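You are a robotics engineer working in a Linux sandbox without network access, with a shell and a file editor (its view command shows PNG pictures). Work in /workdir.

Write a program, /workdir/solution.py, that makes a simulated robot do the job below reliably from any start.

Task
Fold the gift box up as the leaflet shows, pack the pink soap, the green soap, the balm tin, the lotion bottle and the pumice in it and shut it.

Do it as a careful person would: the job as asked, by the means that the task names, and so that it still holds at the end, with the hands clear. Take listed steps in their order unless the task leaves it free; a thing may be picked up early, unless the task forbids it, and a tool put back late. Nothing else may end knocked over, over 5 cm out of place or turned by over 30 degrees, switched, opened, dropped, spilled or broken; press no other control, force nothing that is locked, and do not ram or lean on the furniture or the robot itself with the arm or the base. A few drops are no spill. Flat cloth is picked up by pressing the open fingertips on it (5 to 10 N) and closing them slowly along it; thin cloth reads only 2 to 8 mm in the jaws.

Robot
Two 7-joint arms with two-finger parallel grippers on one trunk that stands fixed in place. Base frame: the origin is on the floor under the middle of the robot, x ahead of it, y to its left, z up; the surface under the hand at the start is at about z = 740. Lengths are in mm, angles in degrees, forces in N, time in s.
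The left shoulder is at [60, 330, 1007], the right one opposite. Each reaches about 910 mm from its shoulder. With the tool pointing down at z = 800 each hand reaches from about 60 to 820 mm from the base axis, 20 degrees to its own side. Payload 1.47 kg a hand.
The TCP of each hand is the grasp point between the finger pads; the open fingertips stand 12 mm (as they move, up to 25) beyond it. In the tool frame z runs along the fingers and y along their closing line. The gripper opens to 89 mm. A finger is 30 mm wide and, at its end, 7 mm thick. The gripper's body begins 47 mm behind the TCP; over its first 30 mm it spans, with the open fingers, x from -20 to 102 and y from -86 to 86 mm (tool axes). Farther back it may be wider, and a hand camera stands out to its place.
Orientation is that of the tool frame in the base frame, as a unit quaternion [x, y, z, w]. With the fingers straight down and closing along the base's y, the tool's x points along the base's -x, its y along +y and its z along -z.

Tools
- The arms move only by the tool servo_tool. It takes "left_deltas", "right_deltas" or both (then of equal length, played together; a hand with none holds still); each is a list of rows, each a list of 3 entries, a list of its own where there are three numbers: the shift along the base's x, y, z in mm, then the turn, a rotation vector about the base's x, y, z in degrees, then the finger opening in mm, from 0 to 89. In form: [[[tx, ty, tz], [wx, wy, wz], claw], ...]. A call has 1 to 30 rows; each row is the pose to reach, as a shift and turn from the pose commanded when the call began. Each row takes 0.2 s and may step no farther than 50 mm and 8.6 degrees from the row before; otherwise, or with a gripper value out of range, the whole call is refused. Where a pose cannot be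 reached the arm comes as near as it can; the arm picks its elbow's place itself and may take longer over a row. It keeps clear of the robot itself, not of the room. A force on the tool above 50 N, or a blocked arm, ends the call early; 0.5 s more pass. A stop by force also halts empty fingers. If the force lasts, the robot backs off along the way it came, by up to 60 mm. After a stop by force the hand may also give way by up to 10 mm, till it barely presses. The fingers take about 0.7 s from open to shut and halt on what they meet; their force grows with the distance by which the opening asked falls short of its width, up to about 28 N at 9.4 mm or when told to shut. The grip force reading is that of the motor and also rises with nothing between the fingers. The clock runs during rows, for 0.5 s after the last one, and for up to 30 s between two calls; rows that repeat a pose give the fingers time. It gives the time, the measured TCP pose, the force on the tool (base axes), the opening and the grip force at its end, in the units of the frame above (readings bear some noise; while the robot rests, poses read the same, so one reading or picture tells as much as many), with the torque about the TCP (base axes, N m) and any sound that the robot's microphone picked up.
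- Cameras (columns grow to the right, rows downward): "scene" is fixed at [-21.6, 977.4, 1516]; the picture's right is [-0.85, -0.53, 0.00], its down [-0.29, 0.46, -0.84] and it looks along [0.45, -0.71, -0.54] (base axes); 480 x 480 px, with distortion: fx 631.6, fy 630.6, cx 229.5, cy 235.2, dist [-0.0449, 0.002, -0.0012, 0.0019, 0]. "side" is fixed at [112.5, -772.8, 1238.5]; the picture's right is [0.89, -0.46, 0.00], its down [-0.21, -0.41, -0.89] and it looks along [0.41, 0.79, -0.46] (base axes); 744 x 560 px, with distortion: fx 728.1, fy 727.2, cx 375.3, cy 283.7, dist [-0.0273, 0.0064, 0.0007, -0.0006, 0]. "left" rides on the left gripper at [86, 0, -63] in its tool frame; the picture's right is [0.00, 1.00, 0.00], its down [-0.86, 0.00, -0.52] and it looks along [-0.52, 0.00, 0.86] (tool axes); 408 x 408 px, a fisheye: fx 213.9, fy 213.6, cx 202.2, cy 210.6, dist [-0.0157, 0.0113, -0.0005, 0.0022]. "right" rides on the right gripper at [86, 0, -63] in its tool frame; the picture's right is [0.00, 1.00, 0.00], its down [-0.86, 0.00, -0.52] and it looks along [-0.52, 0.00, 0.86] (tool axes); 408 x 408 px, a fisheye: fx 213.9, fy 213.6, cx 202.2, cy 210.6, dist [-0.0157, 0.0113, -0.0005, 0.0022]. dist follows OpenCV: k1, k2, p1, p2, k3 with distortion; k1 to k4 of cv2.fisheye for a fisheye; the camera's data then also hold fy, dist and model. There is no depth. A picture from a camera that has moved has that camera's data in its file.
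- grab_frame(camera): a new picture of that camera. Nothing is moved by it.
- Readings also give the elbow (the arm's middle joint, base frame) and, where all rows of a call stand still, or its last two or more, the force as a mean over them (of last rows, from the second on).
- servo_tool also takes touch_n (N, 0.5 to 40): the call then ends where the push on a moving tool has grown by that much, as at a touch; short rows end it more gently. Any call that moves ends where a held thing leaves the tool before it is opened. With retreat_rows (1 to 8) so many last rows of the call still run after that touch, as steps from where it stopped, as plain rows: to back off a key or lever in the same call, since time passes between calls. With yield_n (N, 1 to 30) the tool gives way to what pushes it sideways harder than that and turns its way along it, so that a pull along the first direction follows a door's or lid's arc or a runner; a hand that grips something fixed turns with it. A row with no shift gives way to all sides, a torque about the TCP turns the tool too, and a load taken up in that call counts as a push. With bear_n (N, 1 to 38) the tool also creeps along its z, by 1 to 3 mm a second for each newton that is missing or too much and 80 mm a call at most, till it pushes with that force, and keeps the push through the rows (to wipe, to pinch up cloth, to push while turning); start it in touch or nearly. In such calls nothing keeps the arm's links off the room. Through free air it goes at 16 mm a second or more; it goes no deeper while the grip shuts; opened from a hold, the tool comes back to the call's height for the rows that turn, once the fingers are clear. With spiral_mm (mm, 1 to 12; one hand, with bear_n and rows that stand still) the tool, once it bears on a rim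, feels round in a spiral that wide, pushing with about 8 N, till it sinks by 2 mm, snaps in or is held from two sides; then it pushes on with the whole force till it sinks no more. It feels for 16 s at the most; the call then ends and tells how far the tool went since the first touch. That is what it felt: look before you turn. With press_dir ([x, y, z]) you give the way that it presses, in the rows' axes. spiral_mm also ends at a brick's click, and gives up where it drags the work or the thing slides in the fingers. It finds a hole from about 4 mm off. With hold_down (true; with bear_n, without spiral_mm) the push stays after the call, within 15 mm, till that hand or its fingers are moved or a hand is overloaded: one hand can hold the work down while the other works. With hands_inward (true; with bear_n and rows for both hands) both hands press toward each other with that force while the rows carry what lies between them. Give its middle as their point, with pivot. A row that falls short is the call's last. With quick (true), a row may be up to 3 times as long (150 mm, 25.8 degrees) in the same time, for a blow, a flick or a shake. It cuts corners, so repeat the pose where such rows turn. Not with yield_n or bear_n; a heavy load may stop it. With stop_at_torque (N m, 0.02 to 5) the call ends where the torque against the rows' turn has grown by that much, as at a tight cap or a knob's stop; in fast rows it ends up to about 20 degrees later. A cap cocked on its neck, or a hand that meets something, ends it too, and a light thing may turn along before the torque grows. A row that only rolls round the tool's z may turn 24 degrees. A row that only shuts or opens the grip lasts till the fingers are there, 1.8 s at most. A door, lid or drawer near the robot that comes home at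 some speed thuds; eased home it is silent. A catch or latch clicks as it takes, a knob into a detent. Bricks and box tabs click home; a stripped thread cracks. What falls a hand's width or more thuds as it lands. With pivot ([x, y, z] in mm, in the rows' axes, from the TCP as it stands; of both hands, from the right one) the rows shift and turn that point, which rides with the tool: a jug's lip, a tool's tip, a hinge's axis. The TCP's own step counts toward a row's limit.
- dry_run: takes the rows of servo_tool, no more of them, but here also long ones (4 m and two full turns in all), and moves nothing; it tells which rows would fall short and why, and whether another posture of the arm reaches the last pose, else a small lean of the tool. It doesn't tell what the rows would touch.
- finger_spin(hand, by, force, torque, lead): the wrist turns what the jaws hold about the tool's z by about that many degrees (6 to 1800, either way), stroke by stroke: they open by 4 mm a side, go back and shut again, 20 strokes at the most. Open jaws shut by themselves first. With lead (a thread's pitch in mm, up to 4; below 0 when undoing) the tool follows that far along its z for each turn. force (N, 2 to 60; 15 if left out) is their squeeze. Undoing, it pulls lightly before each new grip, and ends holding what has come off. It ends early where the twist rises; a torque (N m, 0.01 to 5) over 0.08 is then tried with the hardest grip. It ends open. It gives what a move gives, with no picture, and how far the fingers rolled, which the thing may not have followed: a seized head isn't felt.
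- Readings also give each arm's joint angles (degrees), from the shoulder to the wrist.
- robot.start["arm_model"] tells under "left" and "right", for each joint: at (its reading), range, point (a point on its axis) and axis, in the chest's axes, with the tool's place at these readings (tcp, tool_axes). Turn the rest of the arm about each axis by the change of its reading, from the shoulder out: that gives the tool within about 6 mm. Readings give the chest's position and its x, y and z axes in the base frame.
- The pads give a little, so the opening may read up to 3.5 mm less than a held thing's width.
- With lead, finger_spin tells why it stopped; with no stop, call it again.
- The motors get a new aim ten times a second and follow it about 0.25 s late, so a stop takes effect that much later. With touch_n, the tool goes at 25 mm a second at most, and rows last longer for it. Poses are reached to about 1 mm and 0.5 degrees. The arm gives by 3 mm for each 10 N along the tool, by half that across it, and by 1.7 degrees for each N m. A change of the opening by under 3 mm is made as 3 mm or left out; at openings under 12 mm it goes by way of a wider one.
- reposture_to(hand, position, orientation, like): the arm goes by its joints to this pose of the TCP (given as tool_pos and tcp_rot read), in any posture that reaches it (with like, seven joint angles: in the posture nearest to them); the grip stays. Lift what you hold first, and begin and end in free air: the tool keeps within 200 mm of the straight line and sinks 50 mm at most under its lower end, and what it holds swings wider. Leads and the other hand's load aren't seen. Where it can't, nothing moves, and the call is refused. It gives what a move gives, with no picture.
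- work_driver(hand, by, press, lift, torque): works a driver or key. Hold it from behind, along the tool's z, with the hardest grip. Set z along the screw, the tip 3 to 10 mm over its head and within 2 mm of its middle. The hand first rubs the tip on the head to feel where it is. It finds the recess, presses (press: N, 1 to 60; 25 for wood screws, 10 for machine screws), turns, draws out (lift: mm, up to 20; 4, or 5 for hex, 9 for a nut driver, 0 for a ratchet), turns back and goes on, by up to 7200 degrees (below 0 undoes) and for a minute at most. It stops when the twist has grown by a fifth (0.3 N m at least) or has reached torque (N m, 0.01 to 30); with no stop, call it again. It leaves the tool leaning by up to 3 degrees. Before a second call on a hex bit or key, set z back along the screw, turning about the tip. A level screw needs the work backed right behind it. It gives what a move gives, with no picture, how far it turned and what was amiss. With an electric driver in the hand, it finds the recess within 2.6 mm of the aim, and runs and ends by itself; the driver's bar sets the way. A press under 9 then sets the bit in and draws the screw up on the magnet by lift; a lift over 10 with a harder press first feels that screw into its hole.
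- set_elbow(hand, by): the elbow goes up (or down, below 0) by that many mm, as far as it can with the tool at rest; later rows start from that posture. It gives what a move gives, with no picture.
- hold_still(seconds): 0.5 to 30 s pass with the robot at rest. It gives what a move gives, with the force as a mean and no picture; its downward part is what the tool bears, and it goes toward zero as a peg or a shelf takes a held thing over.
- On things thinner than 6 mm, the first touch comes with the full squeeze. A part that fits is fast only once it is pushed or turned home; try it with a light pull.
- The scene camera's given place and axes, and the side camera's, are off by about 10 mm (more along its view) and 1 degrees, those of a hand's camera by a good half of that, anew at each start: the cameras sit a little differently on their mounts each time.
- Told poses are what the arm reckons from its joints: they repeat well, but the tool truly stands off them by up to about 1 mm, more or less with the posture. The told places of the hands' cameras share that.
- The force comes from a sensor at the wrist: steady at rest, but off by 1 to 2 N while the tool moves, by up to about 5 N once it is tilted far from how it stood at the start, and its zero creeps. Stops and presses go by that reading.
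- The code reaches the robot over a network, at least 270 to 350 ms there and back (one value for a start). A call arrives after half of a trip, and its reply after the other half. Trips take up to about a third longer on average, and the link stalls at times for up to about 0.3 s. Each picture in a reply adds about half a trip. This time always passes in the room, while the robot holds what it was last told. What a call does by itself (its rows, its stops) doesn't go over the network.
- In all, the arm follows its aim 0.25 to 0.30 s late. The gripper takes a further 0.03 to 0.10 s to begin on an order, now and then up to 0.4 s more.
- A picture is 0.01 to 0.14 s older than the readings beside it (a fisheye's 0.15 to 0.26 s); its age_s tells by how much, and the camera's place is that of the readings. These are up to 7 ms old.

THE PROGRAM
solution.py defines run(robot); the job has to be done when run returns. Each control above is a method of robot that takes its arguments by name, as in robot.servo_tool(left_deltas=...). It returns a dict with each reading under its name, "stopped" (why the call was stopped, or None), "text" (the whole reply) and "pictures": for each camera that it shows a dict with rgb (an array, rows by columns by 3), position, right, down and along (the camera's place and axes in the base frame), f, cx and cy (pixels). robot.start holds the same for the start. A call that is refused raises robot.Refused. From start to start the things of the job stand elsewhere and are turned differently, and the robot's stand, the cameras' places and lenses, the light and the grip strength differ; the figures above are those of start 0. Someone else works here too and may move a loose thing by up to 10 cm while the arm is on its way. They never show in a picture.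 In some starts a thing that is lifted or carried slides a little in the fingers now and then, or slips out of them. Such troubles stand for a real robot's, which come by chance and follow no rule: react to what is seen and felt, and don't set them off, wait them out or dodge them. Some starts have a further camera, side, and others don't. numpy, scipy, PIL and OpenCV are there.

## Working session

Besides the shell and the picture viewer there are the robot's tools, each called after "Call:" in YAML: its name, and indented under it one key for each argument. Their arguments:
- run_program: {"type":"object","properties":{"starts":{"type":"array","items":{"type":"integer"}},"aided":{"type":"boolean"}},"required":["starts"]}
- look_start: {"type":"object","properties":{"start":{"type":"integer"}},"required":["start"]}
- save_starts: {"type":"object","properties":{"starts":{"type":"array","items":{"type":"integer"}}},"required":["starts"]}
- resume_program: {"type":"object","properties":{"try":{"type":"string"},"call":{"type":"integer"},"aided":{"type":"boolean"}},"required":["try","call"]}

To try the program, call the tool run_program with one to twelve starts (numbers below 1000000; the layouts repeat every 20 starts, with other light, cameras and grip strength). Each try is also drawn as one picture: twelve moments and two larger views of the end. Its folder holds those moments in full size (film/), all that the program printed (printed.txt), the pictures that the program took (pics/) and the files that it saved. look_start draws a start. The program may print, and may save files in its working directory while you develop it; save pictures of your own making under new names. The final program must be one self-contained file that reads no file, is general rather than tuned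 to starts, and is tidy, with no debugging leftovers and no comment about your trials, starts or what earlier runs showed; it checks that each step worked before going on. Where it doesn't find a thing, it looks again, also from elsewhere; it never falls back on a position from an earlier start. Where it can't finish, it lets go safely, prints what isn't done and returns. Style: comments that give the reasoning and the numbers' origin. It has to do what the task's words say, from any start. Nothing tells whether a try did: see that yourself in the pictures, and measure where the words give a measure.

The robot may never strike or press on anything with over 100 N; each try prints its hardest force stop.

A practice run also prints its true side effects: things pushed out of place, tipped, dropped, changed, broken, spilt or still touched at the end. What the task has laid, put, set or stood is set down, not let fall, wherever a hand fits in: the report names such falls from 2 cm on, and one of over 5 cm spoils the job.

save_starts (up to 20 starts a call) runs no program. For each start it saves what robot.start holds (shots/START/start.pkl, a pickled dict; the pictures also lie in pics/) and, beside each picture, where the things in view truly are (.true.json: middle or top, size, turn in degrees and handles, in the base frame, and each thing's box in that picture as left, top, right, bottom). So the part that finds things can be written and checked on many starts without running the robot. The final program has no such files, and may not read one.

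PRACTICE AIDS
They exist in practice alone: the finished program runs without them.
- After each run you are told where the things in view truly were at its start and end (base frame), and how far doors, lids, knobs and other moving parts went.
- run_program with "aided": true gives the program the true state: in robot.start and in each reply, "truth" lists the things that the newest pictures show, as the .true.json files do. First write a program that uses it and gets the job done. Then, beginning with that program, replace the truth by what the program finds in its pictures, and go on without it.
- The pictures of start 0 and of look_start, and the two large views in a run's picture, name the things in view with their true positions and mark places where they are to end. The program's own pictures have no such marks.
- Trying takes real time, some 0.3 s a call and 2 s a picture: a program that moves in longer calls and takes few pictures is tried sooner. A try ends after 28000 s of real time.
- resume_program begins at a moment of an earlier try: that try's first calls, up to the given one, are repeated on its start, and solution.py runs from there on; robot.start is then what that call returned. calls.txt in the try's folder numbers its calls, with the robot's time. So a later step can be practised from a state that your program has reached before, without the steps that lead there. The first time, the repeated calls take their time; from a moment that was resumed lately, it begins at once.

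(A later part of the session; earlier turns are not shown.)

Call:
run_program:
  starts: [100,101,102,103,104,105,106,107,108,109]

```text
start 100: the program ran to its end; ended at 1183 s after 541 calls; force stops 0; side effects: none; picture: runs/075_start100/film.png
truly, at the start (base frame, mm): gift box middle [453.0, 130.0, 741.0], turned -54.0 degrees; pink soap middle [478.0, -309.0, 759.0], turned -30.0 degrees; gift box inside top [454.0, 131.0, 743.0], turned -54.0 degrees; green soap middle [622.0, -300.0, 759.0], turned -30.0 degrees; balm tin middle [579.0, -373.0, 758.0], turned -30.0 degrees; lotion bottle middle [522.0, -242.0, 759.0], turned -30.0 degrees; pumice middle [566.0, -176.0, 759.0], turned -30.0 degrees; gift box fittings board middle [584.0, -266.0, 744.0], turned -30.0 degrees; gift box right side middle [525.0, 33.0, 741.0], turned to 0.0 degrees (shut 90.0, open 0.0); gift box right back ear middle [603.0, 91.0, 741.0], turned to 0.0 degrees (shut 90.0, open 0.0); gift box back wall middle [532.0, 188.0, 741.0], turned to -0.0 degrees (shut 90.0, open 0.0); gift box right front ear middle [444.0, -26.0, 741.0], turned to -0.0 degrees (shut 90.0, open 0.0); gift box front wall middle [374.0, 72.0, 741.0], turned to -0.0 degrees (shut 90.0, open 0.0); gift box right lid wing middle [675.0, 157.0, 741.0], turned to 0.0 degrees (shut 90.0, open 0.0); gift box wall top middle [352.0, 55.0, 741.0], turned to -0.0 degrees (shut 90.0, open 0.0); gift box lid middle [607.0, 244.0, 741.0], turned to 0.0 degrees (shut 90.0, open 0.0)
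truly, at the end (base frame, mm): gift box middle [399.0, 120.0, 741.0], turned -88.0 degrees; pink soap middle [373.0, 177.0, 753.0], turned 2.0 degrees; gift box inside top [400.0, 120.0, 743.0], turned -88.0 degrees; green soap middle [375.0, 123.0, 753.0], turned 2.0 degrees; balm tin middle [433.0, 173.0, 752.0], turned 92.0 degrees; lotion bottle middle [437.0, 82.0, 753.0], turned -87.0 degrees; pumice middle [378.0, 66.0, 753.0], turned 3.0 degrees; gift box right lid wing middle [404.0, 28.0, 771.0], turned to 87.6 degrees (shut 90.0, open 0.0); gift box left lid wing middle [396.0, 213.0, 771.0], turned to 87.7 degrees (shut 90.0, open 0.0); gift box right side middle [403.0, 23.0, 766.0], turned to 89.2 degrees (shut 90.0, open 0.0); gift box left side middle [395.0, 217.0, 766.0], turned to 89.4 degrees (shut 90.0, open 0.0); gift box left back ear middle [465.0, 193.0, 766.0], turned to 93.1 degrees (shut 90.0, open 0.0); gift box right back ear middle [471.0, 53.0, 766.0], turned to 92.8 degrees (shut 90.0, open 0.0); gift box lid middle [403.0, 120.0, 789.0], turned to 89.8 degrees (shut 90.0, open 0.0); gift box right front ear middle [330.0, 50.0, 766.0], turned to 89.6 degrees (shut 90.0, open 0.0); gift box left front ear middle [325.0, 185.0, 766.0], turned to 89.6 degrees (shut 90.0, open 0.0)
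truly, parts that move: gift box right side turns from 90 (shut) to 0 (open) degrees: 0 at the start, 0 to 139.1 on the way, 89.2 at the end; gift box right back ear turns from 90 (shut) to 0 (open) degrees: 0 at the start, -9.5 to 163.6 on the way, 92.8 at the end; gift box back wall turns from 90 (shut) to 0 (open) degrees: -0 at the start, -0.3 to 90.6 on the way, 90.6 at the end; gift box right front ear turns from 90 (shut) to 0 (open) degrees: -0 at the start, -9.5 to 158.1 on the way, 89.6 at the end; gift box front wall turns from 90 (shut) to 0 (open) degrees: -0 at the start, -0.1 to 90.7 on the way, 89.5 at the end; gift box right lid wing turns from 90 (shut) to 0 (open) degrees: 0 at the start, 0 to 92.4 on the way, 87.6 at the end; gift box wall top turns from 90 (shut) to 0 (open) degrees: -0 at the start, -0 to 81.1 on the way, 79 at the end; gift box lid turns from 90 (shut) to 0 (open) degrees: 0 at the start, -0.2 to 89.8 on the way, 89.8 at the end

start 101: the program ran to its end; ended at 1164 s after 559 calls; force stops 0; side effects: none; picture: runs/075_start101/film.png
truly, at the start (base frame, mm): gift box middle [415.0, 181.0, 741.0], turned -68.0 degrees; pink soap middle [388.0, -167.0, 759.0], turned -56.0 degrees; gift box inside top [416.0, 182.0, 743.0], turned -68.0 degrees; green soap middle [521.0, -222.0, 759.0], turned -56.0 degrees; balm tin middle [451.0, -269.0, 758.0], turned -56.0 degrees; lotion bottle middle [457.0, -127.0, 759.0], turned -56.0 degrees; pumice middle [526.0, -86.0, 759.0], turned -56.0 degrees; gift box fittings board middle [502.0, -175.0, 744.0], turned -56.0 degrees; gift box right side middle [459.0, 69.0, 741.0], turned to 0.0 degrees (shut 90.0, open 0.0); gift box right back ear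 middle [550.0, 105.0, 741.0], turned to 0.0 degrees (shut 90.0, open 0.0); gift box right front ear middle [366.0, 32.0, 741.0], turned to -0.0 degrees (shut 90.0, open 0.0); gift box back wall middle [506.0, 217.0, 741.0], turned to -0.0 degrees (shut 90.0, open 0.0); gift box front wall middle [323.0, 145.0, 741.0], turned to -0.0 degrees (shut 90.0, open 0.0); gift box wall top middle [298.0, 135.0, 741.0], turned to -0.0 degrees (shut 90.0, open 0.0); gift box inner wall middle [273.0, 125.0, 741.0], turned to 0.0 degrees (shut 90.0, open 0.0); gift box right lid wing middle [636.0, 150.0, 741.0], turned to 0.0 degrees (shut 90.0, open 0.0)
truly, at the end (base frame, mm): gift box middle [351.0, 218.0, 741.0], turned -87.0 degrees; pink soap middle [322.0, 271.0, 753.0], turned 3.0 degrees; gift box inside top [353.0, 218.0, 743.0], turned -87.0 degrees; green soap middle [327.0, 216.0, 753.0], turned 4.0 degrees; balm tin middle [382.0, 268.0, 752.0], turned 52.0 degrees; lotion bottle middle [389.0, 178.0, 753.0], turned -86.0 degrees; pumice middle [330.0, 161.0, 753.0], turned 3.0 degrees; gift box right lid wing middle [358.0, 125.0, 770.0], turned to 87.7 degrees (shut 90.0, open 0.0); gift box left lid wing middle [347.0, 310.0, 770.0], turned to 87.8 degrees (shut 90.0, open 0.0); gift box right side middle [357.0, 121.0, 766.0], turned to 89.2 degrees (shut 90.0, open 0.0); gift box left side middle [345.0, 314.0, 766.0], turned to 89.6 degrees (shut 90.0, open 0.0); gift box left back ear middle [417.0, 291.0, 766.0], turned to 91.0 degrees (shut 90.0, open 0.0); gift box right back ear middle [426.0, 152.0, 766.0], turned to 90.3 degrees (shut 90.0, open 0.0); gift box lid middle [355.0, 218.0, 788.0], turned to 90.5 degrees (shut 90.0, open 0.0); gift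 box right front ear middle [284.0, 146.0, 766.0], turned to 89.6 degrees (shut 90.0, open 0.0); gift box back wall middle [425.0, 222.0, 766.0], turned to 90.5 degrees (shut 90.0, open 0.0)
truly, parts that move: gift box right side turns from 90 (shut) to 0 (open) degrees: 0 at the start, 0 to 140 on the way, 89.2 at the end; gift box right back ear turns from 90 (shut) to 0 (open) degrees: 0 at the start, -11.4 to 160.7 on the way, 90.3 at the end; gift box right front ear turns from 90 (shut) to 0 (open) degrees: -0 at the start, -11.5 to 157.7 on the way, 89.6 at the end; gift box back wall turns from 90 (shut) to 0 (open) degrees: -0 at the start, -0.5 to 90.5 on the way, 90.5 at the end; gift box front wall turns from 90 (shut) to 0 (open) degrees: -0 at the start, -0.2 to 90.7 on the way, 89.5 at the end; gift box wall top turns from 90 (shut) to 0 (open) degrees: -0 at the start, -0 to 81.2 on the way, 79 at the end; gift box inner wall turns from 90 (shut) to 0 (open) degrees: 0 at the start, 0 to 126.6 on the way, 100 at the end; gift box right lid wing turns from 90 (shut) to 0 (open) degrees: 0 at the start, 0 to 94.6 on the way, 87.7 at the end
trying again: the box is not under the holding finger as planned

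start 102: the program ran to its end; ended at 1117 s after 516 calls; force stops 0; side effects: none; picture: runs/075_start102/film.png
truly, at the start (base frame, mm): gift box middle [433.0, 160.0, 741.0], turned -115.0 degrees; pink soap middle [545.0, -208.0, 759.0], turned 173.0 degrees; gift box inside top [435.0, 159.0, 743.0], turned -115.0 degrees; green soap middle [416.0, -273.0, 759.0], turned 173.0 degrees; balm tin middle [426.0, -188.0, 758.0], turned 173.0 degrees; lotion bottle middle [530.0, -287.0, 759.0], turned 173.0 degrees; pumice middle [515.0, -365.0, 759.0], turned 173.0 degrees; gift box right side middle [382.0, 51.0, 741.0], turned to 0.0 degrees (shut 90.0, open 0.0); gift box fittings board middle [464.0, -289.0, 744.0], turned 173.0 degrees; gift box right back ear middle [471.0, 9.0, 741.0], turned to 0.0 degrees (shut 90.0, open 0.0); gift box right front ear middle [292.0, 93.0, 741.0], turned to -0.0 degrees (shut 90.0, open 0.0); gift box back wall middle [522.0, 118.0, 741.0], turned to -0.0 degrees (shut 90.0, open 0.0); gift box front wall middle [344.0, 202.0, 741.0], turned to -0.0 degrees (shut 90.0, open 0.0); gift box wall top middle [319.0, 213.0, 741.0], turned to -0.0 degrees (shut 90.0, open 0.0); gift box right lid wing middle [562.0, -22.0, 741.0], turned to 0.0 degrees (shut 90.0, open 0.0); gift box inner wall middle [295.0, 225.0, 741.0], turned to -0.0 degrees (shut 90.0, open 0.0)
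truly, at the end (base frame, mm): gift box middle [365.0, 137.0, 741.0], turned -87.0 degrees; pink soap middle [337.0, 193.0, 753.0], turned 2.0 degrees; gift box inside top [366.0, 137.0, 743.0], turned -87.0 degrees; green soap middle [341.0, 139.0, 753.0], turned 2.0 degrees; balm tin middle [396.0, 189.0, 752.0], turned -79.0 degrees; lotion bottle middle [401.0, 98.0, 753.0], turned -87.0 degrees; pumice middle [344.0, 84.0, 753.0], turned 3.0 degrees; gift box left lid wing middle [362.0, 230.0, 771.0], turned to 87.7 degrees (shut 90.0, open 0.0); gift box right lid wing middle [370.0, 44.0, 771.0], turned to 87.7 degrees (shut 90.0, open 0.0); gift box left side middle [360.0, 234.0, 766.0], turned to 89.2 degrees (shut 90.0, open 0.0); gift box right side middle [369.0, 40.0, 766.0], turned to 89.2 degrees (shut 90.0, open 0.0); gift box left back ear middle [431.0, 210.0, 766.0], turned to 92.5 degrees (shut 90.0, open 0.0); gift box right back ear middle [437.0, 70.0, 766.0], turned to 92.4 degrees (shut 90.0, open 0.0); gift box lid middle [369.0, 137.0, 789.0], turned to 89.9 degrees (shut 90.0, open 0.0); gift box right front ear middle [297.0, 66.0, 766.0], turned to 89.6 degrees (shut 90.0, open 0.0); gift box left front ear middle [291.0, 201.0, 766.0], turned to 89.6 degrees (shut 90.0, open 0.0)
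truly, parts that move: gift box right side turns from 90 (shut) to 0 (open) degrees: 0 at the start, 0 to 138.9 on the way, 89.2 at the end; gift box right back ear turns from 90 (shut) to 0 (open) degrees: 0 at the start, -9 to 166.5 on the way, 92.4 at the end; gift box right front ear turns from 90 (shut) to 0 (open) degrees: -0 at the start, -9.1 to 157.2 on the way, 89.6 at the end; gift box back wall turns from 90 (shut) to 0 (open) degrees: -0 at the start, -0.5 to 90.6 on the way, 90.6 at the end; gift box front wall turns from 90 (shut) to 0 (open) degrees: -0 at the start, -0.1 to 90.7 on the way, 89.4 at the end; gift box wall top turns from 90 (shut) to 0 (open) degrees: -0 at the start, -0 to 83.5 on the way, 82.2 at the end; gift box right lid wing turns from 90 (shut) to 0 (open) degrees: 0 at the start, 0 to 94.5 on the way, 87.7 at the end; gift box inner wall turns from 90 (shut) to 0 (open) degrees: -0 at the start, -0 to 122.9 on the way, 96.9 at the end

start 103: the program ran to its end; ended at 1160 s after 542 calls; force stops 0; side effects: none; picture: runs/075_start103/film.png
truly, at the start (base frame, mm): gift box middle [479.0, 242.0, 741.0], turned -57.0 degrees; pink soap middle [599.0, -132.0, 759.0], turned 110.0 degrees; gift box inside top [480.0, 243.0, 743.0], turned -57.0 degrees; green soap middle [484.0, -45.0, 759.0], turned 110.0 degrees; balm tin middle [564.0, -17.0, 758.0], turned 110.0 degrees; lotion bottle middle [522.0, -154.0, 759.0], turned 110.0 degrees; pumice middle [445.0, -176.0, 759.0], turned 110.0 degrees; gift box fittings board middle [491.0, -96.0, 744.0], turned 110.0 degrees; gift box front wall middle [397.0, 188.0, 741.0], turned to -0.0 degrees (shut 90.0, open 0.0); gift box wall top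 middle [374.0, 173.0, 741.0], turned to -0.0 degrees (shut 90.0, open 0.0); gift box inner wall middle [352.0, 158.0, 741.0], turned to -0.0 degrees (shut 90.0, open 0.0); gift box right front ear middle [462.0, 87.0, 741.0], turned to -0.0 degrees (shut 90.0, open 0.0); gift box right side middle [545.0, 142.0, 741.0], turned to 0.0 degrees (shut 90.0, open 0.0); gift box left front ear middle [329.0, 288.0, 741.0], turned to -0.0 degrees (shut 90.0, open 0.0); gift box left side middle [412.0, 343.0, 741.0], turned to 0.0 degrees (shut 90.0, open 0.0); gift box back wall middle [561.0, 296.0, 741.0], turned to -0.0 degrees (shut 90.0, open 0.0)
truly, at the end (base frame, mm): gift box middle [349.0, 218.0, 741.0], turned -87.0 degrees; pink soap middle [321.0, 275.0, 753.0], turned -177.0 degrees; gift box inside top [351.0, 218.0, 743.0], turned -87.0 degrees; green soap middle [325.0, 220.0, 753.0], turned -177.0 degrees; balm tin middle [381.0, 269.0, 752.0], turned -158.0 degrees; lotion bottle middle [384.0, 196.0, 753.0], turned 93.0 degrees; pumice middle [328.0, 164.0, 753.0], turned -177.0 degrees; gift box right lid wing middle [356.0, 126.0, 771.0], turned to 87.7 degrees (shut 90.0, open 0.0); gift box left lid wing middle [346.0, 311.0, 771.0], turned to 87.7 degrees (shut 90.0, open 0.0); gift box right side middle [354.0, 122.0, 766.0], turned to 89.2 degrees (shut 90.0, open 0.0); gift box left side middle [344.0, 315.0, 766.0], turned to 89.4 degrees (shut 90.0, open 0.0); gift box left back ear middle [414.0, 292.0, 766.0], turned to 93.3 degrees (shut 90.0, open 0.0); gift box right back ear middle [422.0, 152.0, 766.0], turned to 92.8 degrees (shut 90.0, open 0.0); gift box lid middle [354.0, 219.0, 789.0], turned to 89.9 degrees (shut 90.0, open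 0.0); gift box right front ear middle [282.0, 147.0, 766.0], turned to 89.6 degrees (shut 90.0, open 0.0); gift box back wall middle [423.0, 222.0, 766.0], turned to 90.6 degrees (shut 90.0, open 0.0)
truly, parts that move: gift box front wall turns from 90 (shut) to 0 (open) degrees: -0 at the start, -0.1 to 90.6 on the way, 89.5 at the end; gift box wall top turns from 90 (shut) to 0 (open) degrees: -0 at the start, -0 to 80.6 on the way, 79.3 at the end; gift box inner wall turns from 90 (shut) to 0 (open) degrees: -0 at the start, -0 to 121.4 on the way, 99.7 at the end; gift box right front ear turns from 90 (shut) to 0 (open) degrees: -0 at the start, -8.2 to 158.8 on the way, 89.6 at the end; gift box right side turns from 90 (shut) to 0 (open) degrees: 0 at the start, 0 to 138.5 on the way, 89.2 at the end; gift box left front ear turns from 90 (shut) to 0 (open) degrees: -0 at the start, -8 to 156.8 on the way, 89.6 at the end; gift box left side turns from 90 (shut) to 0 (open) degrees: 0 at the start, 0 to 138.4 on the way, 89.4 at the end; gift box back wall turns from 90 (shut) to 0 (open) degrees: -0 at the start, -0.2 to 90.6 on the way, 90.6 at the end
trying again: the pink soap is no longer where it was seen

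start 104: the program ran to its end; ended at 1213 s after 558 calls; force stops 0; side effects: none; picture: runs/075_start104/film.png
truly, at the start (base frame, mm): gift box middle [478.0, 228.0, 741.0], turned -66.0 degrees; pink soap middle [414.0, -244.0, 759.0], turned -46.0 degrees; gift box inside top [480.0, 229.0, 743.0], turned -66.0 degrees; green soap middle [556.0, -274.0, 759.0], turned -46.0 degrees; balm tin middle [495.0, -333.0, 758.0], turned -46.0 degrees; lotion bottle middle [475.0, -191.0, 759.0], turned -46.0 degrees; pumice middle [536.0, -139.0, 759.0], turned -46.0 degrees; gift box fittings board middle [528.0, -231.0, 744.0], turned -46.0 degrees; gift box right front ear middle [437.0, 77.0, 741.0], turned to -0.0 degrees (shut 90.0, open 0.0); gift box right side middle [528.0, 118.0, 741.0], turned to 0.0 degrees (shut 90.0, open 0.0); gift box front wall middle [389.0, 188.0, 741.0], turned to -0.0 degrees (shut 90.0, open 0.0); gift box wall top middle [364.0, 177.0, 741.0], turned to -0.0 degrees (shut 90.0, open 0.0); gift box inner wall middle [339.0, 166.0, 741.0], turned to -0.0 degrees (shut 90.0, open 0.0); gift box right back ear middle [617.0, 159.0, 741.0], turned to 0.0 degrees (shut 90.0, open 0.0); gift box back wall middle [568.0, 269.0, 741.0], turned to -0.0 degrees (shut 90.0, open 0.0); gift box left front ear middle [338.0, 297.0, 741.0], turned to -0.0 degrees (shut 90.0, open 0.0)
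truly, at the end (base frame, mm): gift box middle [398.0, 141.0, 741.0], turned -87.0 degrees; pink soap middle [372.0, 199.0, 753.0], turned 2.0 degrees; gift box inside top [400.0, 141.0, 743.0], turned -87.0 degrees; green soap middle [373.0, 143.0, 753.0], turned 3.0 degrees; balm tin middle [431.0, 193.0, 752.0], turned 82.0 degrees; lotion bottle middle [435.0, 103.0, 753.0], turned -87.0 degrees; pumice middle [377.0, 87.0, 753.0], turned 2.0 degrees; gift box right lid wing middle [404.0, 48.0, 771.0], turned to 87.7 degrees (shut 90.0, open 0.0); gift box left lid wing middle [395.0, 234.0, 771.0], turned to 87.7 degrees (shut 90.0, open 0.0); gift box right side middle [402.0, 44.0, 766.0], turned to 89.2 degrees (shut 90.0, open 0.0); gift box left side middle [394.0, 238.0, 766.0], turned to 89.4 degrees (shut 90.0, open 0.0); gift box left back ear middle [463.0, 214.0, 766.0], turned to 94.1 degrees (shut 90.0, open 0.0); gift box right back ear middle [470.0, 74.0, 766.0], turned to 93.5 degrees (shut 90.0, open 0.0); gift box lid middle [402.0, 141.0, 789.0], turned to 89.9 degrees (shut 90.0, open 0.0); gift box right front ear middle [330.0, 70.0, 766.0], turned to 89.6 degrees (shut 90.0, open 0.0); gift box left front ear middle [324.0, 205.0, 766.0], turned to 89.6 degrees (shut 90.0, open 0.0)
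truly, parts that move: gift box right front ear turns from 90 (shut) to 0 (open) degrees: -0 at the start, -9.7 to 157.5 on the way, 89.6 at the end; gift box right side turns from 90 (shut) to 0 (open) degrees: 0 at the start, 0 to 139.2 on the way, 89.2 at the end; gift box front wall turns from 90 (shut) to 0 (open) degrees: -0 at the start, -0.2 to 90.7 on the way, 89.5 at the end; gift box wall top turns from 90 (shut) to 0 (open) degrees: -0 at the start, -0 to 82.2 on the way, 80 at the end; gift box inner wall turns from 90 (shut) to 0 (open) degrees: -0 at the start, -0 to 125 on the way, 99 at the end; gift box right back ear turns from 90 (shut) to 0 (open) degrees: 0 at the start, -9.7 to 161.1 on the way, 93.5 at the end; gift box back wall turns from 90 (shut) to 0 (open) degrees: -0 at the start, -0.2 to 90.6 on the way, 90.6 at the end; gift box left front ear turns from 90 (shut) to 0 (open) degrees: -0 at the start, -9 to 156.5 on the way, 89.6 at the end
trying again: the balm tin is no longer where it was seen

start 105: the program ran to its end; ended at 1261 s after 572 calls; force stops 0; side effects: none; picture: runs/075_start105/film.png
truly, at the start (base frame, mm): gift box middle [371.0, 322.0, 741.0], turned -73.0 degrees; pink soap middle [463.0, -200.0, 759.0], turned 24.0 degrees; gift box inside top [372.0, 322.0, 743.0], turned -73.0 degrees; green soap middle [540.0, -78.0, 759.0], turned 24.0 degrees; balm tin middle [574.0, -156.0, 758.0], turned 24.0 degrees; lotion bottle middle [435.0, -125.0, 759.0], turned 24.0 degrees; pumice middle [407.0, -50.0, 759.0], turned 24.0 degrees; gift box right side middle [407.0, 207.0, 741.0], turned to 0.0 degrees (shut 90.0, open 0.0); gift box right back ear middle [500.0, 236.0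, 741.0], turned to 0.0 degrees (shut 90.0, open 0.0); gift box right front ear middle [311.0, 177.0, 741.0], turned to -0.0 degrees (shut 90.0, open 0.0); gift box back wall middle [464.0, 351.0, 741.0], turned to -0.0 degrees (shut 90.0, open 0.0); gift box fittings board middle [490.0, -90.0, 744.0], turned 24.0 degrees; gift box front wall middle [277.0, 292.0, 741.0], turned to -0.0 degrees (shut 90.0, open 0.0); gift box right lid wing middle [589.0, 275.0, 741.0], turned to 0.0 degrees (shut 90.0, open 0.0); gift box wall top middle [251.0, 284.0, 741.0], turned to -0.0 degrees (shut 90.0, open 0.0); gift box inner wall middle [225.0, 276.0, 741.0], turned to -0.0 degrees (shut 90.0, open 0.0)
truly, at the end (base frame, mm): gift box middle [348.0, 224.0, 741.0], turned -87.0 degrees; pink soap middle [321.0, 279.0, 753.0], turned -177.0 degrees; gift box inside top [349.0, 224.0, 743.0], turned -87.0 degrees; green soap middle [324.0, 225.0, 753.0], turned -177.0 degrees; balm tin middle [381.0, 277.0, 752.0], turned 131.0 degrees; lotion bottle middle [384.0, 202.0, 753.0], turned 93.0 degrees; pumice middle [327.0, 170.0, 753.0], turned -177.0 degrees; gift box right lid wing middle [355.0, 131.0, 770.0], turned to 87.7 degrees (shut 90.0, open 0.0); gift box right side middle [353.0, 127.0, 766.0], turned to 89.6 degrees (shut 90.0, open 0.0); gift box left lid wing middle [344.0, 316.0, 770.0], turned to 87.7 degrees (shut 90.0, open 0.0); gift box left side middle [342.0, 320.0, 766.0], turned to 89.3 degrees (shut 90.0, open 0.0); gift box left back ear middle [413.0, 297.0, 766.0], turned to 93.5 degrees (shut 90.0, open 0.0); gift box right back ear middle [421.0, 158.0, 766.0], turned to 93.0 degrees (shut 90.0, open 0.0); gift box lid middle [352.0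, 224.0, 788.0], turned to 90.5 degrees (shut 90.0, open 0.0); gift box right front ear middle [281.0, 152.0, 766.0], turned to 89.6 degrees (shut 90.0, open 0.0); gift box back wall middle [421.0, 228.0, 766.0], turned to 90.6 degrees (shut 90.0, open 0.0)
truly, parts that move: gift box right side turns from 90 (shut) to 0 (open) degrees: 0 at the start, 0 to 139.5 on the way, 89.6 at the end; gift box right back ear turns from 90 (shut) to 0 (open) degrees: 0 at the start, -10.3 to 161.1 on the way, 93 at the end; gift box right front ear turns from 90 (shut) to 0 (open) degrees: -0 at the start, -10.3 to 154.9 on the way, 89.6 at the end; gift box back wall turns from 90 (shut) to 0 (open) degrees: -0 at the start, -0.3 to 90.6 on the way, 90.6 at the end; gift box front wall turns from 90 (shut) to 0 (open) degrees: -0 at the start, -0.1 to 90.7 on the way, 89.5 at the end; gift box right lid wing turns from 90 (shut) to 0 (open) degrees: 0 at the start, 0 to 97.1 on the way, 87.7 at the end; gift box wall top turns from 90 (shut) to 0 (open) degrees: -0 at the start, -0 to 84.4 on the way, 82.1 at the end; gift box inner wall turns from 90 (shut) to 0 (open) degrees: -0 at the start, -0 to 130.9 on the way, 96.9 at the end

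start 106: the program ran to its end; ended at 1123 s after 526 calls; force stops 0; side effects: none; picture: runs/075_start106/film.png
truly, at the start (base frame, mm): gift box middle [478.0, 248.0, 741.0], turned -86.0 degrees; pink soap middle [527.0, -84.0, 759.0], turned 160.0 degrees; gift box inside top [479.0, 248.0, 743.0], turned -86.0 degrees; green soap middle [387.0, -119.0, 759.0], turned 160.0 degrees; balm tin middle [416.0, -39.0, 758.0], turned 160.0 degrees; lotion bottle middle [496.0, -158.0, 759.0], turned 160.0 degrees; pumice middle [464.0, -231.0, 759.0], turned 160.0 degrees; gift box right front ear middle [385.0, 122.0, 741.0], turned to -0.0 degrees (shut 90.0, open 0.0); gift box right side middle [485.0, 128.0, 741.0], turned to 0.0 degrees (shut 90.0, open 0.0); gift box front wall middle [380.0, 242.0, 741.0], turned to -0.0 degrees (shut 90.0, open 0.0); gift box fittings board middle [431.0, -145.0, 744.0], turned 160.0 degrees; gift box wall top middle [352.0, 241.0, 741.0], turned to -0.0 degrees (shut 90.0, open 0.0); gift box inner wall middle [325.0, 239.0, 741.0], turned to -0.0 degrees (shut 90.0, open 0.0); gift box right back ear middle [583.0, 134.0, 741.0], turned to 0.0 degrees (shut 90.0, open 0.0); gift box back wall middle [576.0, 254.0, 741.0], turned to -0.0 degrees (shut 90.0, open 0.0); gift box left front ear middle [371.0, 362.0, 741.0], turned to -0.0 degrees (shut 90.0, open 0.0)
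truly, at the end (base frame, mm): gift box middle [342.0, 184.0, 741.0], turned -86.0 degrees; pink soap middle [311.0, 243.0, 753.0], turned -176.0 degrees; gift box inside top [343.0, 184.0, 743.0], turned -86.0 degrees; green soap middle [315.0, 188.0, 753.0], turned -176.0 degrees; balm tin middle [373.0, 240.0, 752.0], turned -120.0 degrees; lotion bottle middle [378.0, 169.0, 753.0], turned 94.0 degrees; pumice middle [319.0, 133.0, 753.0], turned -177.0 degrees; gift box right lid wing middle [350.0, 92.0, 771.0], turned to 87.6 degrees (shut 90.0, open 0.0); gift box right side middle [349.0, 88.0, 766.0], turned to 89.2 degrees (shut 90.0, open 0.0); gift box left lid wing middle [336.0, 277.0, 771.0], turned to 87.6 degrees (shut 90.0, open 0.0); gift box left side middle [335.0, 281.0, 766.0], turned to 89.2 degrees (shut 90.0, open 0.0); gift box left back ear middle [404.0, 259.0, 766.0], turned to 95.9 degrees (shut 90.0, open 0.0); gift box right back ear middle [416.0, 119.0, 766.0], turned to 93.5 degrees (shut 90.0, open 0.0); gift box lid middle [346.0, 184.0, 789.0], turned to 89.6 degrees (shut 90.0, open 0.0); gift box right front ear middle [276.0, 112.0, 766.0], turned to 89.6 degrees (shut 90.0, open 0.0); gift box back wall middle [415.0, 189.0, 766.0], turned to 90.7 degrees (shut 90.0, open 0.0)
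truly, parts that move: gift box right front ear turns from 90 (shut) to 0 (open) degrees: -0 at the start, -9.6 to 155.7 on the way, 89.6 at the end; gift box right side turns from 90 (shut) to 0 (open) degrees: 0 at the start, 0 to 139.1 on the way, 89.2 at the end; gift box front wall turns from 90 (shut) to 0 (open) degrees: -0 at the start, -0.2 to 90.7 on the way, 89.5 at the end; gift box wall top turns from 90 (shut) to 0 (open) degrees: -0 at the start, -0 to 80.4 on the way, 78.3 at the end; gift box inner wall turns from 90 (shut) to 0 (open) degrees: -0 at the start, -0 to 128 on the way, 100.6 at the end; gift box right back ear turns from 90 (shut) to 0 (open) degrees: 0 at the start, -9.6 to 160.1 on the way, 93.5 at the end; gift box back wall turns from 90 (shut) to 0 (open) degrees: -0 at the start, -0.3 to 90.7 on the way, 90.7 at the end; gift box left front ear turns from 90 (shut) to 0 (open) degrees: -0 at the start, -9.4 to 161.8 on the way, 89.6 at the end

start 107: the program ran to its end; ended at 1248 s after 573 calls; force stops 0; side effects: none; picture: runs/075_start107/film.png
truly, at the start (base frame, mm): gift box middle [484.0, 152.0, 741.0], turned -110.0 degrees; pink soap middle [591.0, -130.0, 759.0], turned 179.0 degrees; gift box inside top [486.0, 152.0, 743.0], turned -110.0 degrees; green soap middle [470.0, -208.0, 759.0], turned 179.0 degrees; balm tin middle [472.0, -123.0, 758.0], turned 179.0 degrees; lotion bottle middle [585.0, -209.0, 759.0], turned 179.0 degrees; pumice middle [579.0, -289.0, 759.0], turned 179.0 degrees; gift box right side middle [443.0, 39.0, 741.0], turned to 0.0 degrees (shut 90.0, open 0.0); gift box front wall middle [392.0, 185.0, 741.0], turned to -0.0 degrees (shut 90.0,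 open 0.0); gift box right front ear middle [349.0, 73.0, 741.0], turned to -0.0 degrees (shut 90.0, open 0.0); gift box wall top middle [366.0, 195.0, 741.0], turned to -0.0 degrees (shut 90.0, open 0.0); gift box back wall middle [576.0, 119.0, 741.0], turned to -0.0 degrees (shut 90.0, open 0.0); gift box right back ear middle [535.0, 6.0, 741.0], turned to 0.0 degrees (shut 90.0, open 0.0); gift box inner wall middle [341.0, 204.0, 741.0], turned to -0.0 degrees (shut 90.0, open 0.0); gift box left side middle [525.0, 266.0, 741.0], turned to 0.0 degrees (shut 90.0, open 0.0); gift box left front ear middle [431.0, 299.0, 741.0], turned to -0.0 degrees (shut 90.0, open 0.0)
truly, at the end (base frame, mm): gift box middle [449.0, 139.0, 741.0], turned -87.0 degrees; pink soap middle [423.0, 195.0, 753.0], turned 2.0 degrees; gift box inside top [450.0, 139.0, 743.0], turned -87.0 degrees; green soap middle [426.0, 140.0, 753.0], turned 3.0 degrees; balm tin middle [481.0, 191.0, 752.0], turned -88.0 degrees; lotion bottle middle [488.0, 101.0, 753.0], turned -88.0 degrees; pumice middle [428.0, 85.0, 753.0], turned 2.0 degrees; gift box right lid wing middle [455.0, 47.0, 770.0], turned to 87.7 degrees (shut 90.0, open 0.0); gift box left lid wing middle [446.0, 232.0, 770.0], turned to 87.8 degrees (shut 90.0, open 0.0); gift box right side middle [453.0, 42.0, 766.0], turned to 89.3 degrees (shut 90.0, open 0.0); gift box left side middle [444.0, 236.0, 766.0], turned to 89.7 degrees (shut 90.0, open 0.0); gift box left back ear middle [515.0, 212.0, 766.0], turned to 92.8 degrees (shut 90.0, open 0.0); gift box right back ear middle [521.0, 73.0, 766.0], turned to 92.1 degrees (shut 90.0, open 0.0); gift box lid middle [453.0, 139.0, 788.0], turned to 90.5 degrees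 (shut 90.0, open 0.0); gift box right front ear middle [381.0, 68.0, 766.0], turned to 89.6 degrees (shut 90.0, open 0.0); gift box left front ear middle [375.0, 203.0, 766.0], turned to 89.6 degrees (shut 90.0, open 0.0)
truly, parts that move: gift box right side turns from 90 (shut) to 0 (open) degrees: 0 at the start, 0 to 139 on the way, 89.3 at the end; gift box front wall turns from 90 (shut) to 0 (open) degrees: -0 at the start, -0.2 to 90.7 on the way, 89.5 at the end; gift box right front ear turns from 90 (shut) to 0 (open) degrees: -0 at the start, -9.3 to 156 on the way, 89.6 at the end; gift box wall top turns from 90 (shut) to 0 (open) degrees: -0 at the start, -0 to 81.4 on the way, 78.9 at the end; gift box back wall turns from 90 (shut) to 0 (open) degrees: -0 at the start, -0.3 to 90.6 on the way, 90.6 at the end; gift box right back ear turns from 90 (shut) to 0 (open) degrees: 0 at the start, -9.2 to 162.4 on the way, 92.1 at the end; gift box inner wall turns from 90 (shut) to 0 (open) degrees: -0 at the start, -0 to 132.9 on the way, 100 at the end; gift box left side turns from 90 (shut) to 0 (open) degrees: 0 at the start, 0 to 139.4 on the way, 89.7 at the end

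start 108: the program ran to its end; ended at 1117 s after 527 calls; force stops 0; side effects: none; picture: runs/075_start108/film.png
truly, at the start (base frame, mm): gift box middle [421.0, 260.0, 741.0], turned -81.0 degrees; pink soap middle [443.0, -287.0, 759.0], turned 54.0 degrees; gift box inside top [423.0, 260.0, 743.0], turned -81.0 degrees; green soap middle [448.0, -143.0, 759.0], turned 54.0 degrees; balm tin middle [517.0, -192.0, 758.0], turned 54.0 degrees; lotion bottle middle [381.0, -236.0, 759.0], turned 54.0 degrees; pumice middle [319.0, -185.0, 759.0], turned 54.0 degrees; gift box fittings board middle [411.0, -177.0, 744.0], turned 54.0 degrees; gift box right side middle [440.0, 141.0, 741.0], turned to 0.0 degrees (shut 90.0, open 0.0); gift box right back ear middle [536.0, 156.0, 741.0], turned to 0.0 degrees (shut 90.0, open 0.0); gift box right front ear middle [341.0, 126.0, 741.0], turned to -0.0 degrees (shut 90.0, open 0.0); gift box back wall middle [518.0, 275.0, 741.0], turned to -0.0 degrees (shut 90.0, open 0.0); gift box front wall middle [324.0, 245.0, 741.0], turned to -0.0 degrees (shut 90.0, open 0.0); gift box wall top middle [297.0, 241.0, 741.0], turned to -0.0 degrees (shut 90.0, open 0.0); gift box right lid wing middle [630.0, 181.0, 741.0], turned to 0.0 degrees (shut 90.0, open 0.0); gift box inner wall middle [270.0, 237.0, 741.0], turned to -0.0 degrees (shut 90.0, open 0.0)
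truly, at the end (base frame, mm): gift box middle [332.0, 179.0, 741.0], turned -86.0 degrees; pink soap middle [306.0, 238.0, 753.0], turned -177.0 degrees; gift box inside top [334.0, 179.0, 743.0], turned -86.0 degrees; green soap middle [309.0, 181.0, 753.0], turned -177.0 degrees; balm tin middle [364.0, 233.0, 752.0], turned 163.0 degrees; lotion bottle middle [369.0, 158.0, 753.0], turned 93.0 degrees; pumice middle [313.0, 127.0, 753.0], turned -176.0 degrees; gift box right lid wing middle [340.0, 87.0, 770.0], turned to 87.7 degrees (shut 90.0, open 0.0); gift box right side middle [338.0, 82.0, 766.0], turned to 89.2 degrees (shut 90.0, open 0.0); gift box left lid wing middle [327.0, 272.0, 770.0], turned to 87.7 degrees (shut 90.0, open 0.0); gift box left side middle [326.0, 276.0, 766.0], turned to 89.2 degrees (shut 90.0, open 0.0); gift box left back ear middle [396.0, 253.0, 766.0], turned to 94.0 degrees (shut 90.0, open 0.0); gift box right back ear middle [405.0, 114.0, 766.0], turned to 93.7 degrees (shut 90.0, open 0.0); gift box lid middle [336.0, 179.0, 789.0], turned to 90.0 degrees (shut 90.0, open 0.0); gift box right front ear middle [266.0, 107.0, 766.0], turned to 89.6 degrees (shut 90.0, open 0.0); gift box back wall middle [406.0, 184.0, 766.0], turned to 90.6 degrees (shut 90.0, open 0.0)
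truly, parts that move: gift box right side turns from 90 (shut) to 0 (open) degrees: 0 at the start, 0 to 139.7 on the way, 89.2 at the end; gift box right back ear turns from 90 (shut) to 0 (open) degrees: 0 at the start, -10.8 to 163.3 on the way, 93.7 at the end; gift box right front ear turns from 90 (shut) to 0 (open) degrees: -0 at the start, -10.8 to 156.1 on the way, 89.6 at the end; gift box back wall turns from 90 (shut) to 0 (open) degrees: -0 at the start, -0.2 to 90.6 on the way, 90.6 at the end; gift box front wall turns from 90 (shut) to 0 (open) degrees: -0 at the start, -0.1 to 90.7 on the way, 89.5 at the end; gift box wall top turns from 90 (shut) to 0 (open) degrees: -0 at the start, -0 to 82.2 on the way, 80.4 at the end; gift box right lid wing turns from 90 (shut) to 0 (open) degrees: 0 at the start, 0 to 94.6 on the way, 87.7 at the end; gift box inner wall turns from 90 (shut) to 0 (open) degrees: -0 at the start, -0 to 126.2 on the way, 98.7 at the end

start 109: the program ran to its end; ended at 1186 s after 551 calls; force stops 1, the hardest at 50 N; side effects: none; picture: runs/075_start109/film.png
truly, at the start (base frame, mm): gift box middle [348.0, 236.0, 741.0], turned -42.0 degrees; pink soap middle [302.0, -280.0, 759.0], turned -38.0 degrees; gift box inside top [349.0, 237.0, 743.0], turned -42.0 degrees; green soap middle [446.0, -290.0, 759.0], turned -38.0 degrees; balm tin middle [394.0, -357.0, 758.0], turned -38.0 degrees; lotion bottle middle [355.0, -220.0, 759.0], turned -38.0 degrees; pumice middle [408.0, -160.0, 759.0], turned -38.0 degrees; gift box right front ear middle [370.0, 81.0, 741.0], turned to -0.0 degrees (shut 90.0, open 0.0); gift box right side middle [437.0, 155.0, 741.0], turned to 0.0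 degrees (shut 90.0, open 0.0); gift box right back ear middle [503.0, 227.0, 741.0], turned to 0.0 degrees (shut 90.0, open 0.0); gift box fittings board middle [412.0, -252.0, 744.0], turned -38.0 degrees; gift box front wall middle [282.0, 163.0, 741.0], turned to -0.0 degrees (shut 90.0, open 0.0); gift box wall top middle [264.0, 143.0, 741.0], turned to -0.0 degrees (shut 90.0, open 0.0); gift box inner wall middle [245.0, 123.0, 741.0], turned to -0.0 degrees (shut 90.0, open 0.0); gift box back wall middle [414.0, 309.0, 741.0], turned to -0.0 degrees (shut 90.0, open 0.0); gift box right lid wing middle [561.0, 305.0, 741.0], turned to 0.0 degrees (shut 90.0, open 0.0)
truly, at the end (base frame, mm): gift box middle [309.0, 168.0, 741.0], turned -95.0 degrees; gift box inside top [310.0, 168.0, 743.0], turned -95.0 degrees; green soap middle [285.0, 173.0, 753.0], turned -5.0 degrees; balm tin middle [347.0, 215.0, 752.0], turned 77.0 degrees; lotion bottle middle [339.0, 124.0, 753.0], turned -95.0 degrees; pumice middle [281.0, 118.0, 753.0], turned -6.0 degrees; gift box left lid wing middle [319.0, 260.0, 771.0], turned to 87.6 degrees (shut 90.0, open 0.0); gift box left side middle [318.0, 265.0, 766.0], turned to 89.1 degrees (shut 90.0, open 0.0); gift box right lid wing middle [301.0, 76.0, 771.0], turned to 87.6 degrees (shut 90.0, open 0.0); gift box right side middle [300.0, 72.0, 766.0], turned to 89.1 degrees (shut 90.0, open 0.0); gift box right back ear middle [371.0, 92.0, 766.0], turned to 93.3 degrees (shut 90.0, open 0.0); gift box left back ear middle [384.0, 231.0, 766.0], turned to 94.0 degrees (shut 90.0, open 0.0); gift box lid middle [313.0, 168.0, 789.0], turned to 89.5 degrees (shut 90.0, open 0.0); gift box left front ear middle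 [244.0, 242.0, 766.0], turned to 89.6 degrees (shut 90.0, open 0.0); gift box back wall middle [382.0, 161.0, 766.0], turned to 90.6 degrees (shut 90.0, open 0.0); gift box right front ear middle [232.0, 107.0, 766.0], turned to 89.6 degrees (shut 90.0, open 0.0)
truly, parts that move: gift box right front ear turns from 90 (shut) to 0 (open) degrees: -0 at the start, -9 to 156.3 on the way, 89.6 at the end; gift box right side turns from 90 (shut) to 0 (open) degrees: 0 at the start, 0 to 138.8 on the way, 89.1 at the end; gift box right back ear turns from 90 (shut) to 0 (open) degrees: 0 at the start, -9 to 164.4 on the way, 93.3 at the end; gift box front wall turns from 90 (shut) to 0 (open) degrees: -0 at the start, -0.1 to 90.7 on the way, 89.5 at the end; gift box wall top turns from 90 (shut) to 0 (open) degrees: -0 at the start, -0 to 82.7 on the way, 81 at the end; gift box inner wall turns from 90 (shut) to 0 (open) degrees: -0 at the start, -0 to 122.7 on the way, 98.1 at the end; gift box back wall turns from 90 (shut) to 0 (open) degrees: -0 at the start, -0.3 to 90.6 on the way, 90.6 at the end; gift box right lid wing turns from 90 (shut) to 0 (open) degrees: 0 at the start, 0 to 93.7 on the way, 87.6 at the end
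trying again: stopped in row 1 (left hand): the force on the tool passed its limit at 50 N (the readings are from after the stop); the commanded pose is now the measured one
```

View /workdir/runs/075_start109/film.png

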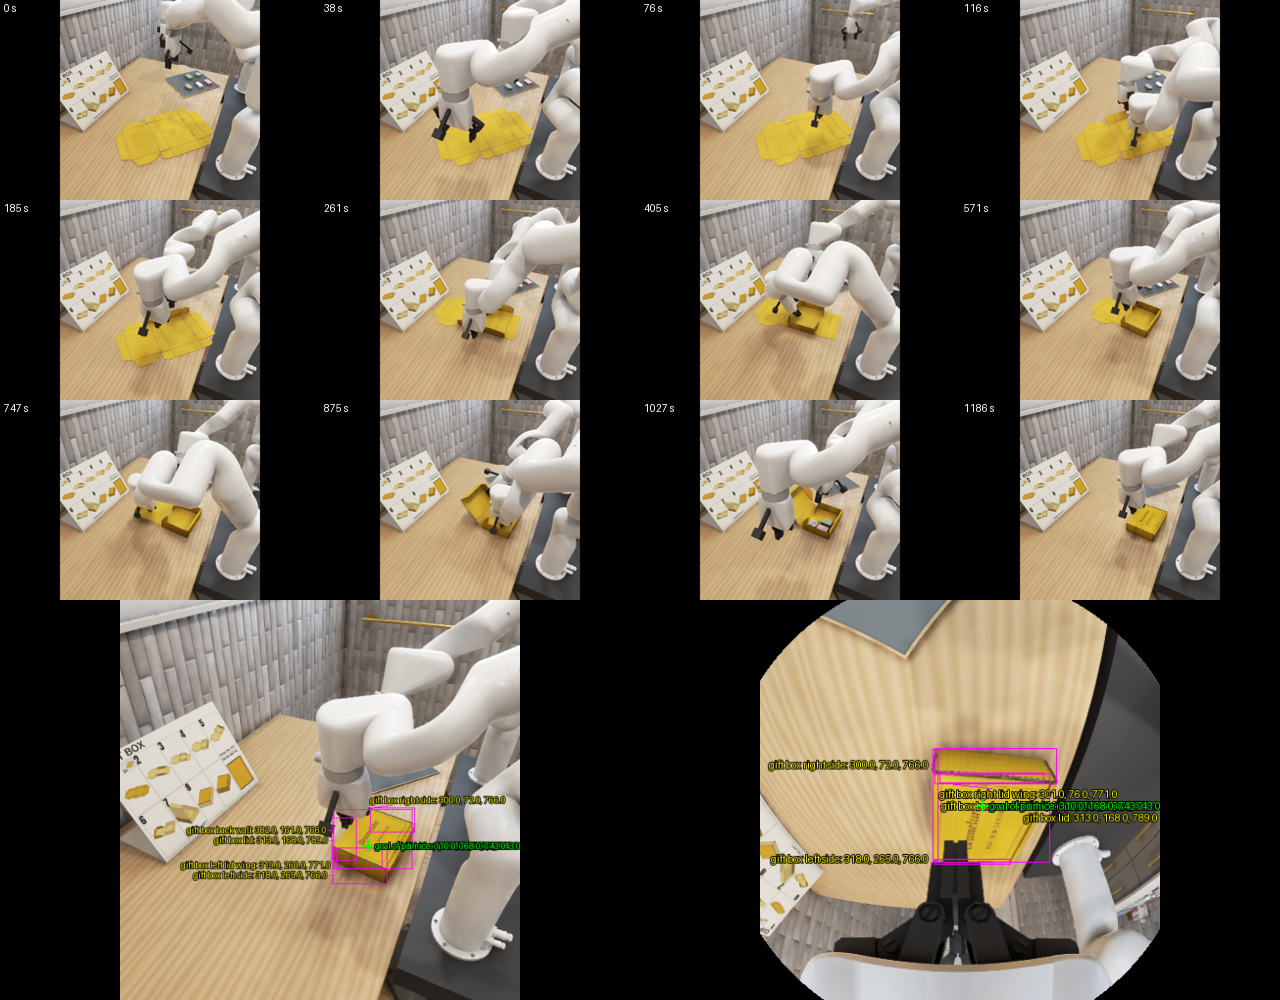

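```bash
cd /workdir; ls runs/075_start109; cat runs/075_start109/printed.txt; ls runs/075_start109/pics | tail -30; grep -n -i "limit\|stopped" runs/075_start109/calls.txt | cut -c1-250 | head -30; head -5 runs/075_start109/calls.txt | cut -c1-250
```

```text
calls.txt
film
film.png
pics
printed.txt
solution.py
trying again: stopped in row 1 (left hand): the force on the tool passed its limit at 50 N (the readings are from after the stop); the commanded pose is now the measured one
514_right.json
514_right.png
518_right.json
518_right.png
531_right.json
531_right.png
534_right.json
534_right.png
537_right.json
537_right.png
548_right.json
548_right.png
551_right.json
551_right.png
554_right.json
554_right.png
566_right.json
566_right.png
571_left.json
571_left.png
575_right.json
575_right.png
592_left.json
592_left.png
597_right.json
597_right.png
605_right.json
605_right.png
608_left.json
608_left.png
1 5.8 s reposture_to
2 7.9 s servo_tool
3 9.0 s servo_tool
4 9.3 s grab_frame
5 16.0 s servo_tool
```

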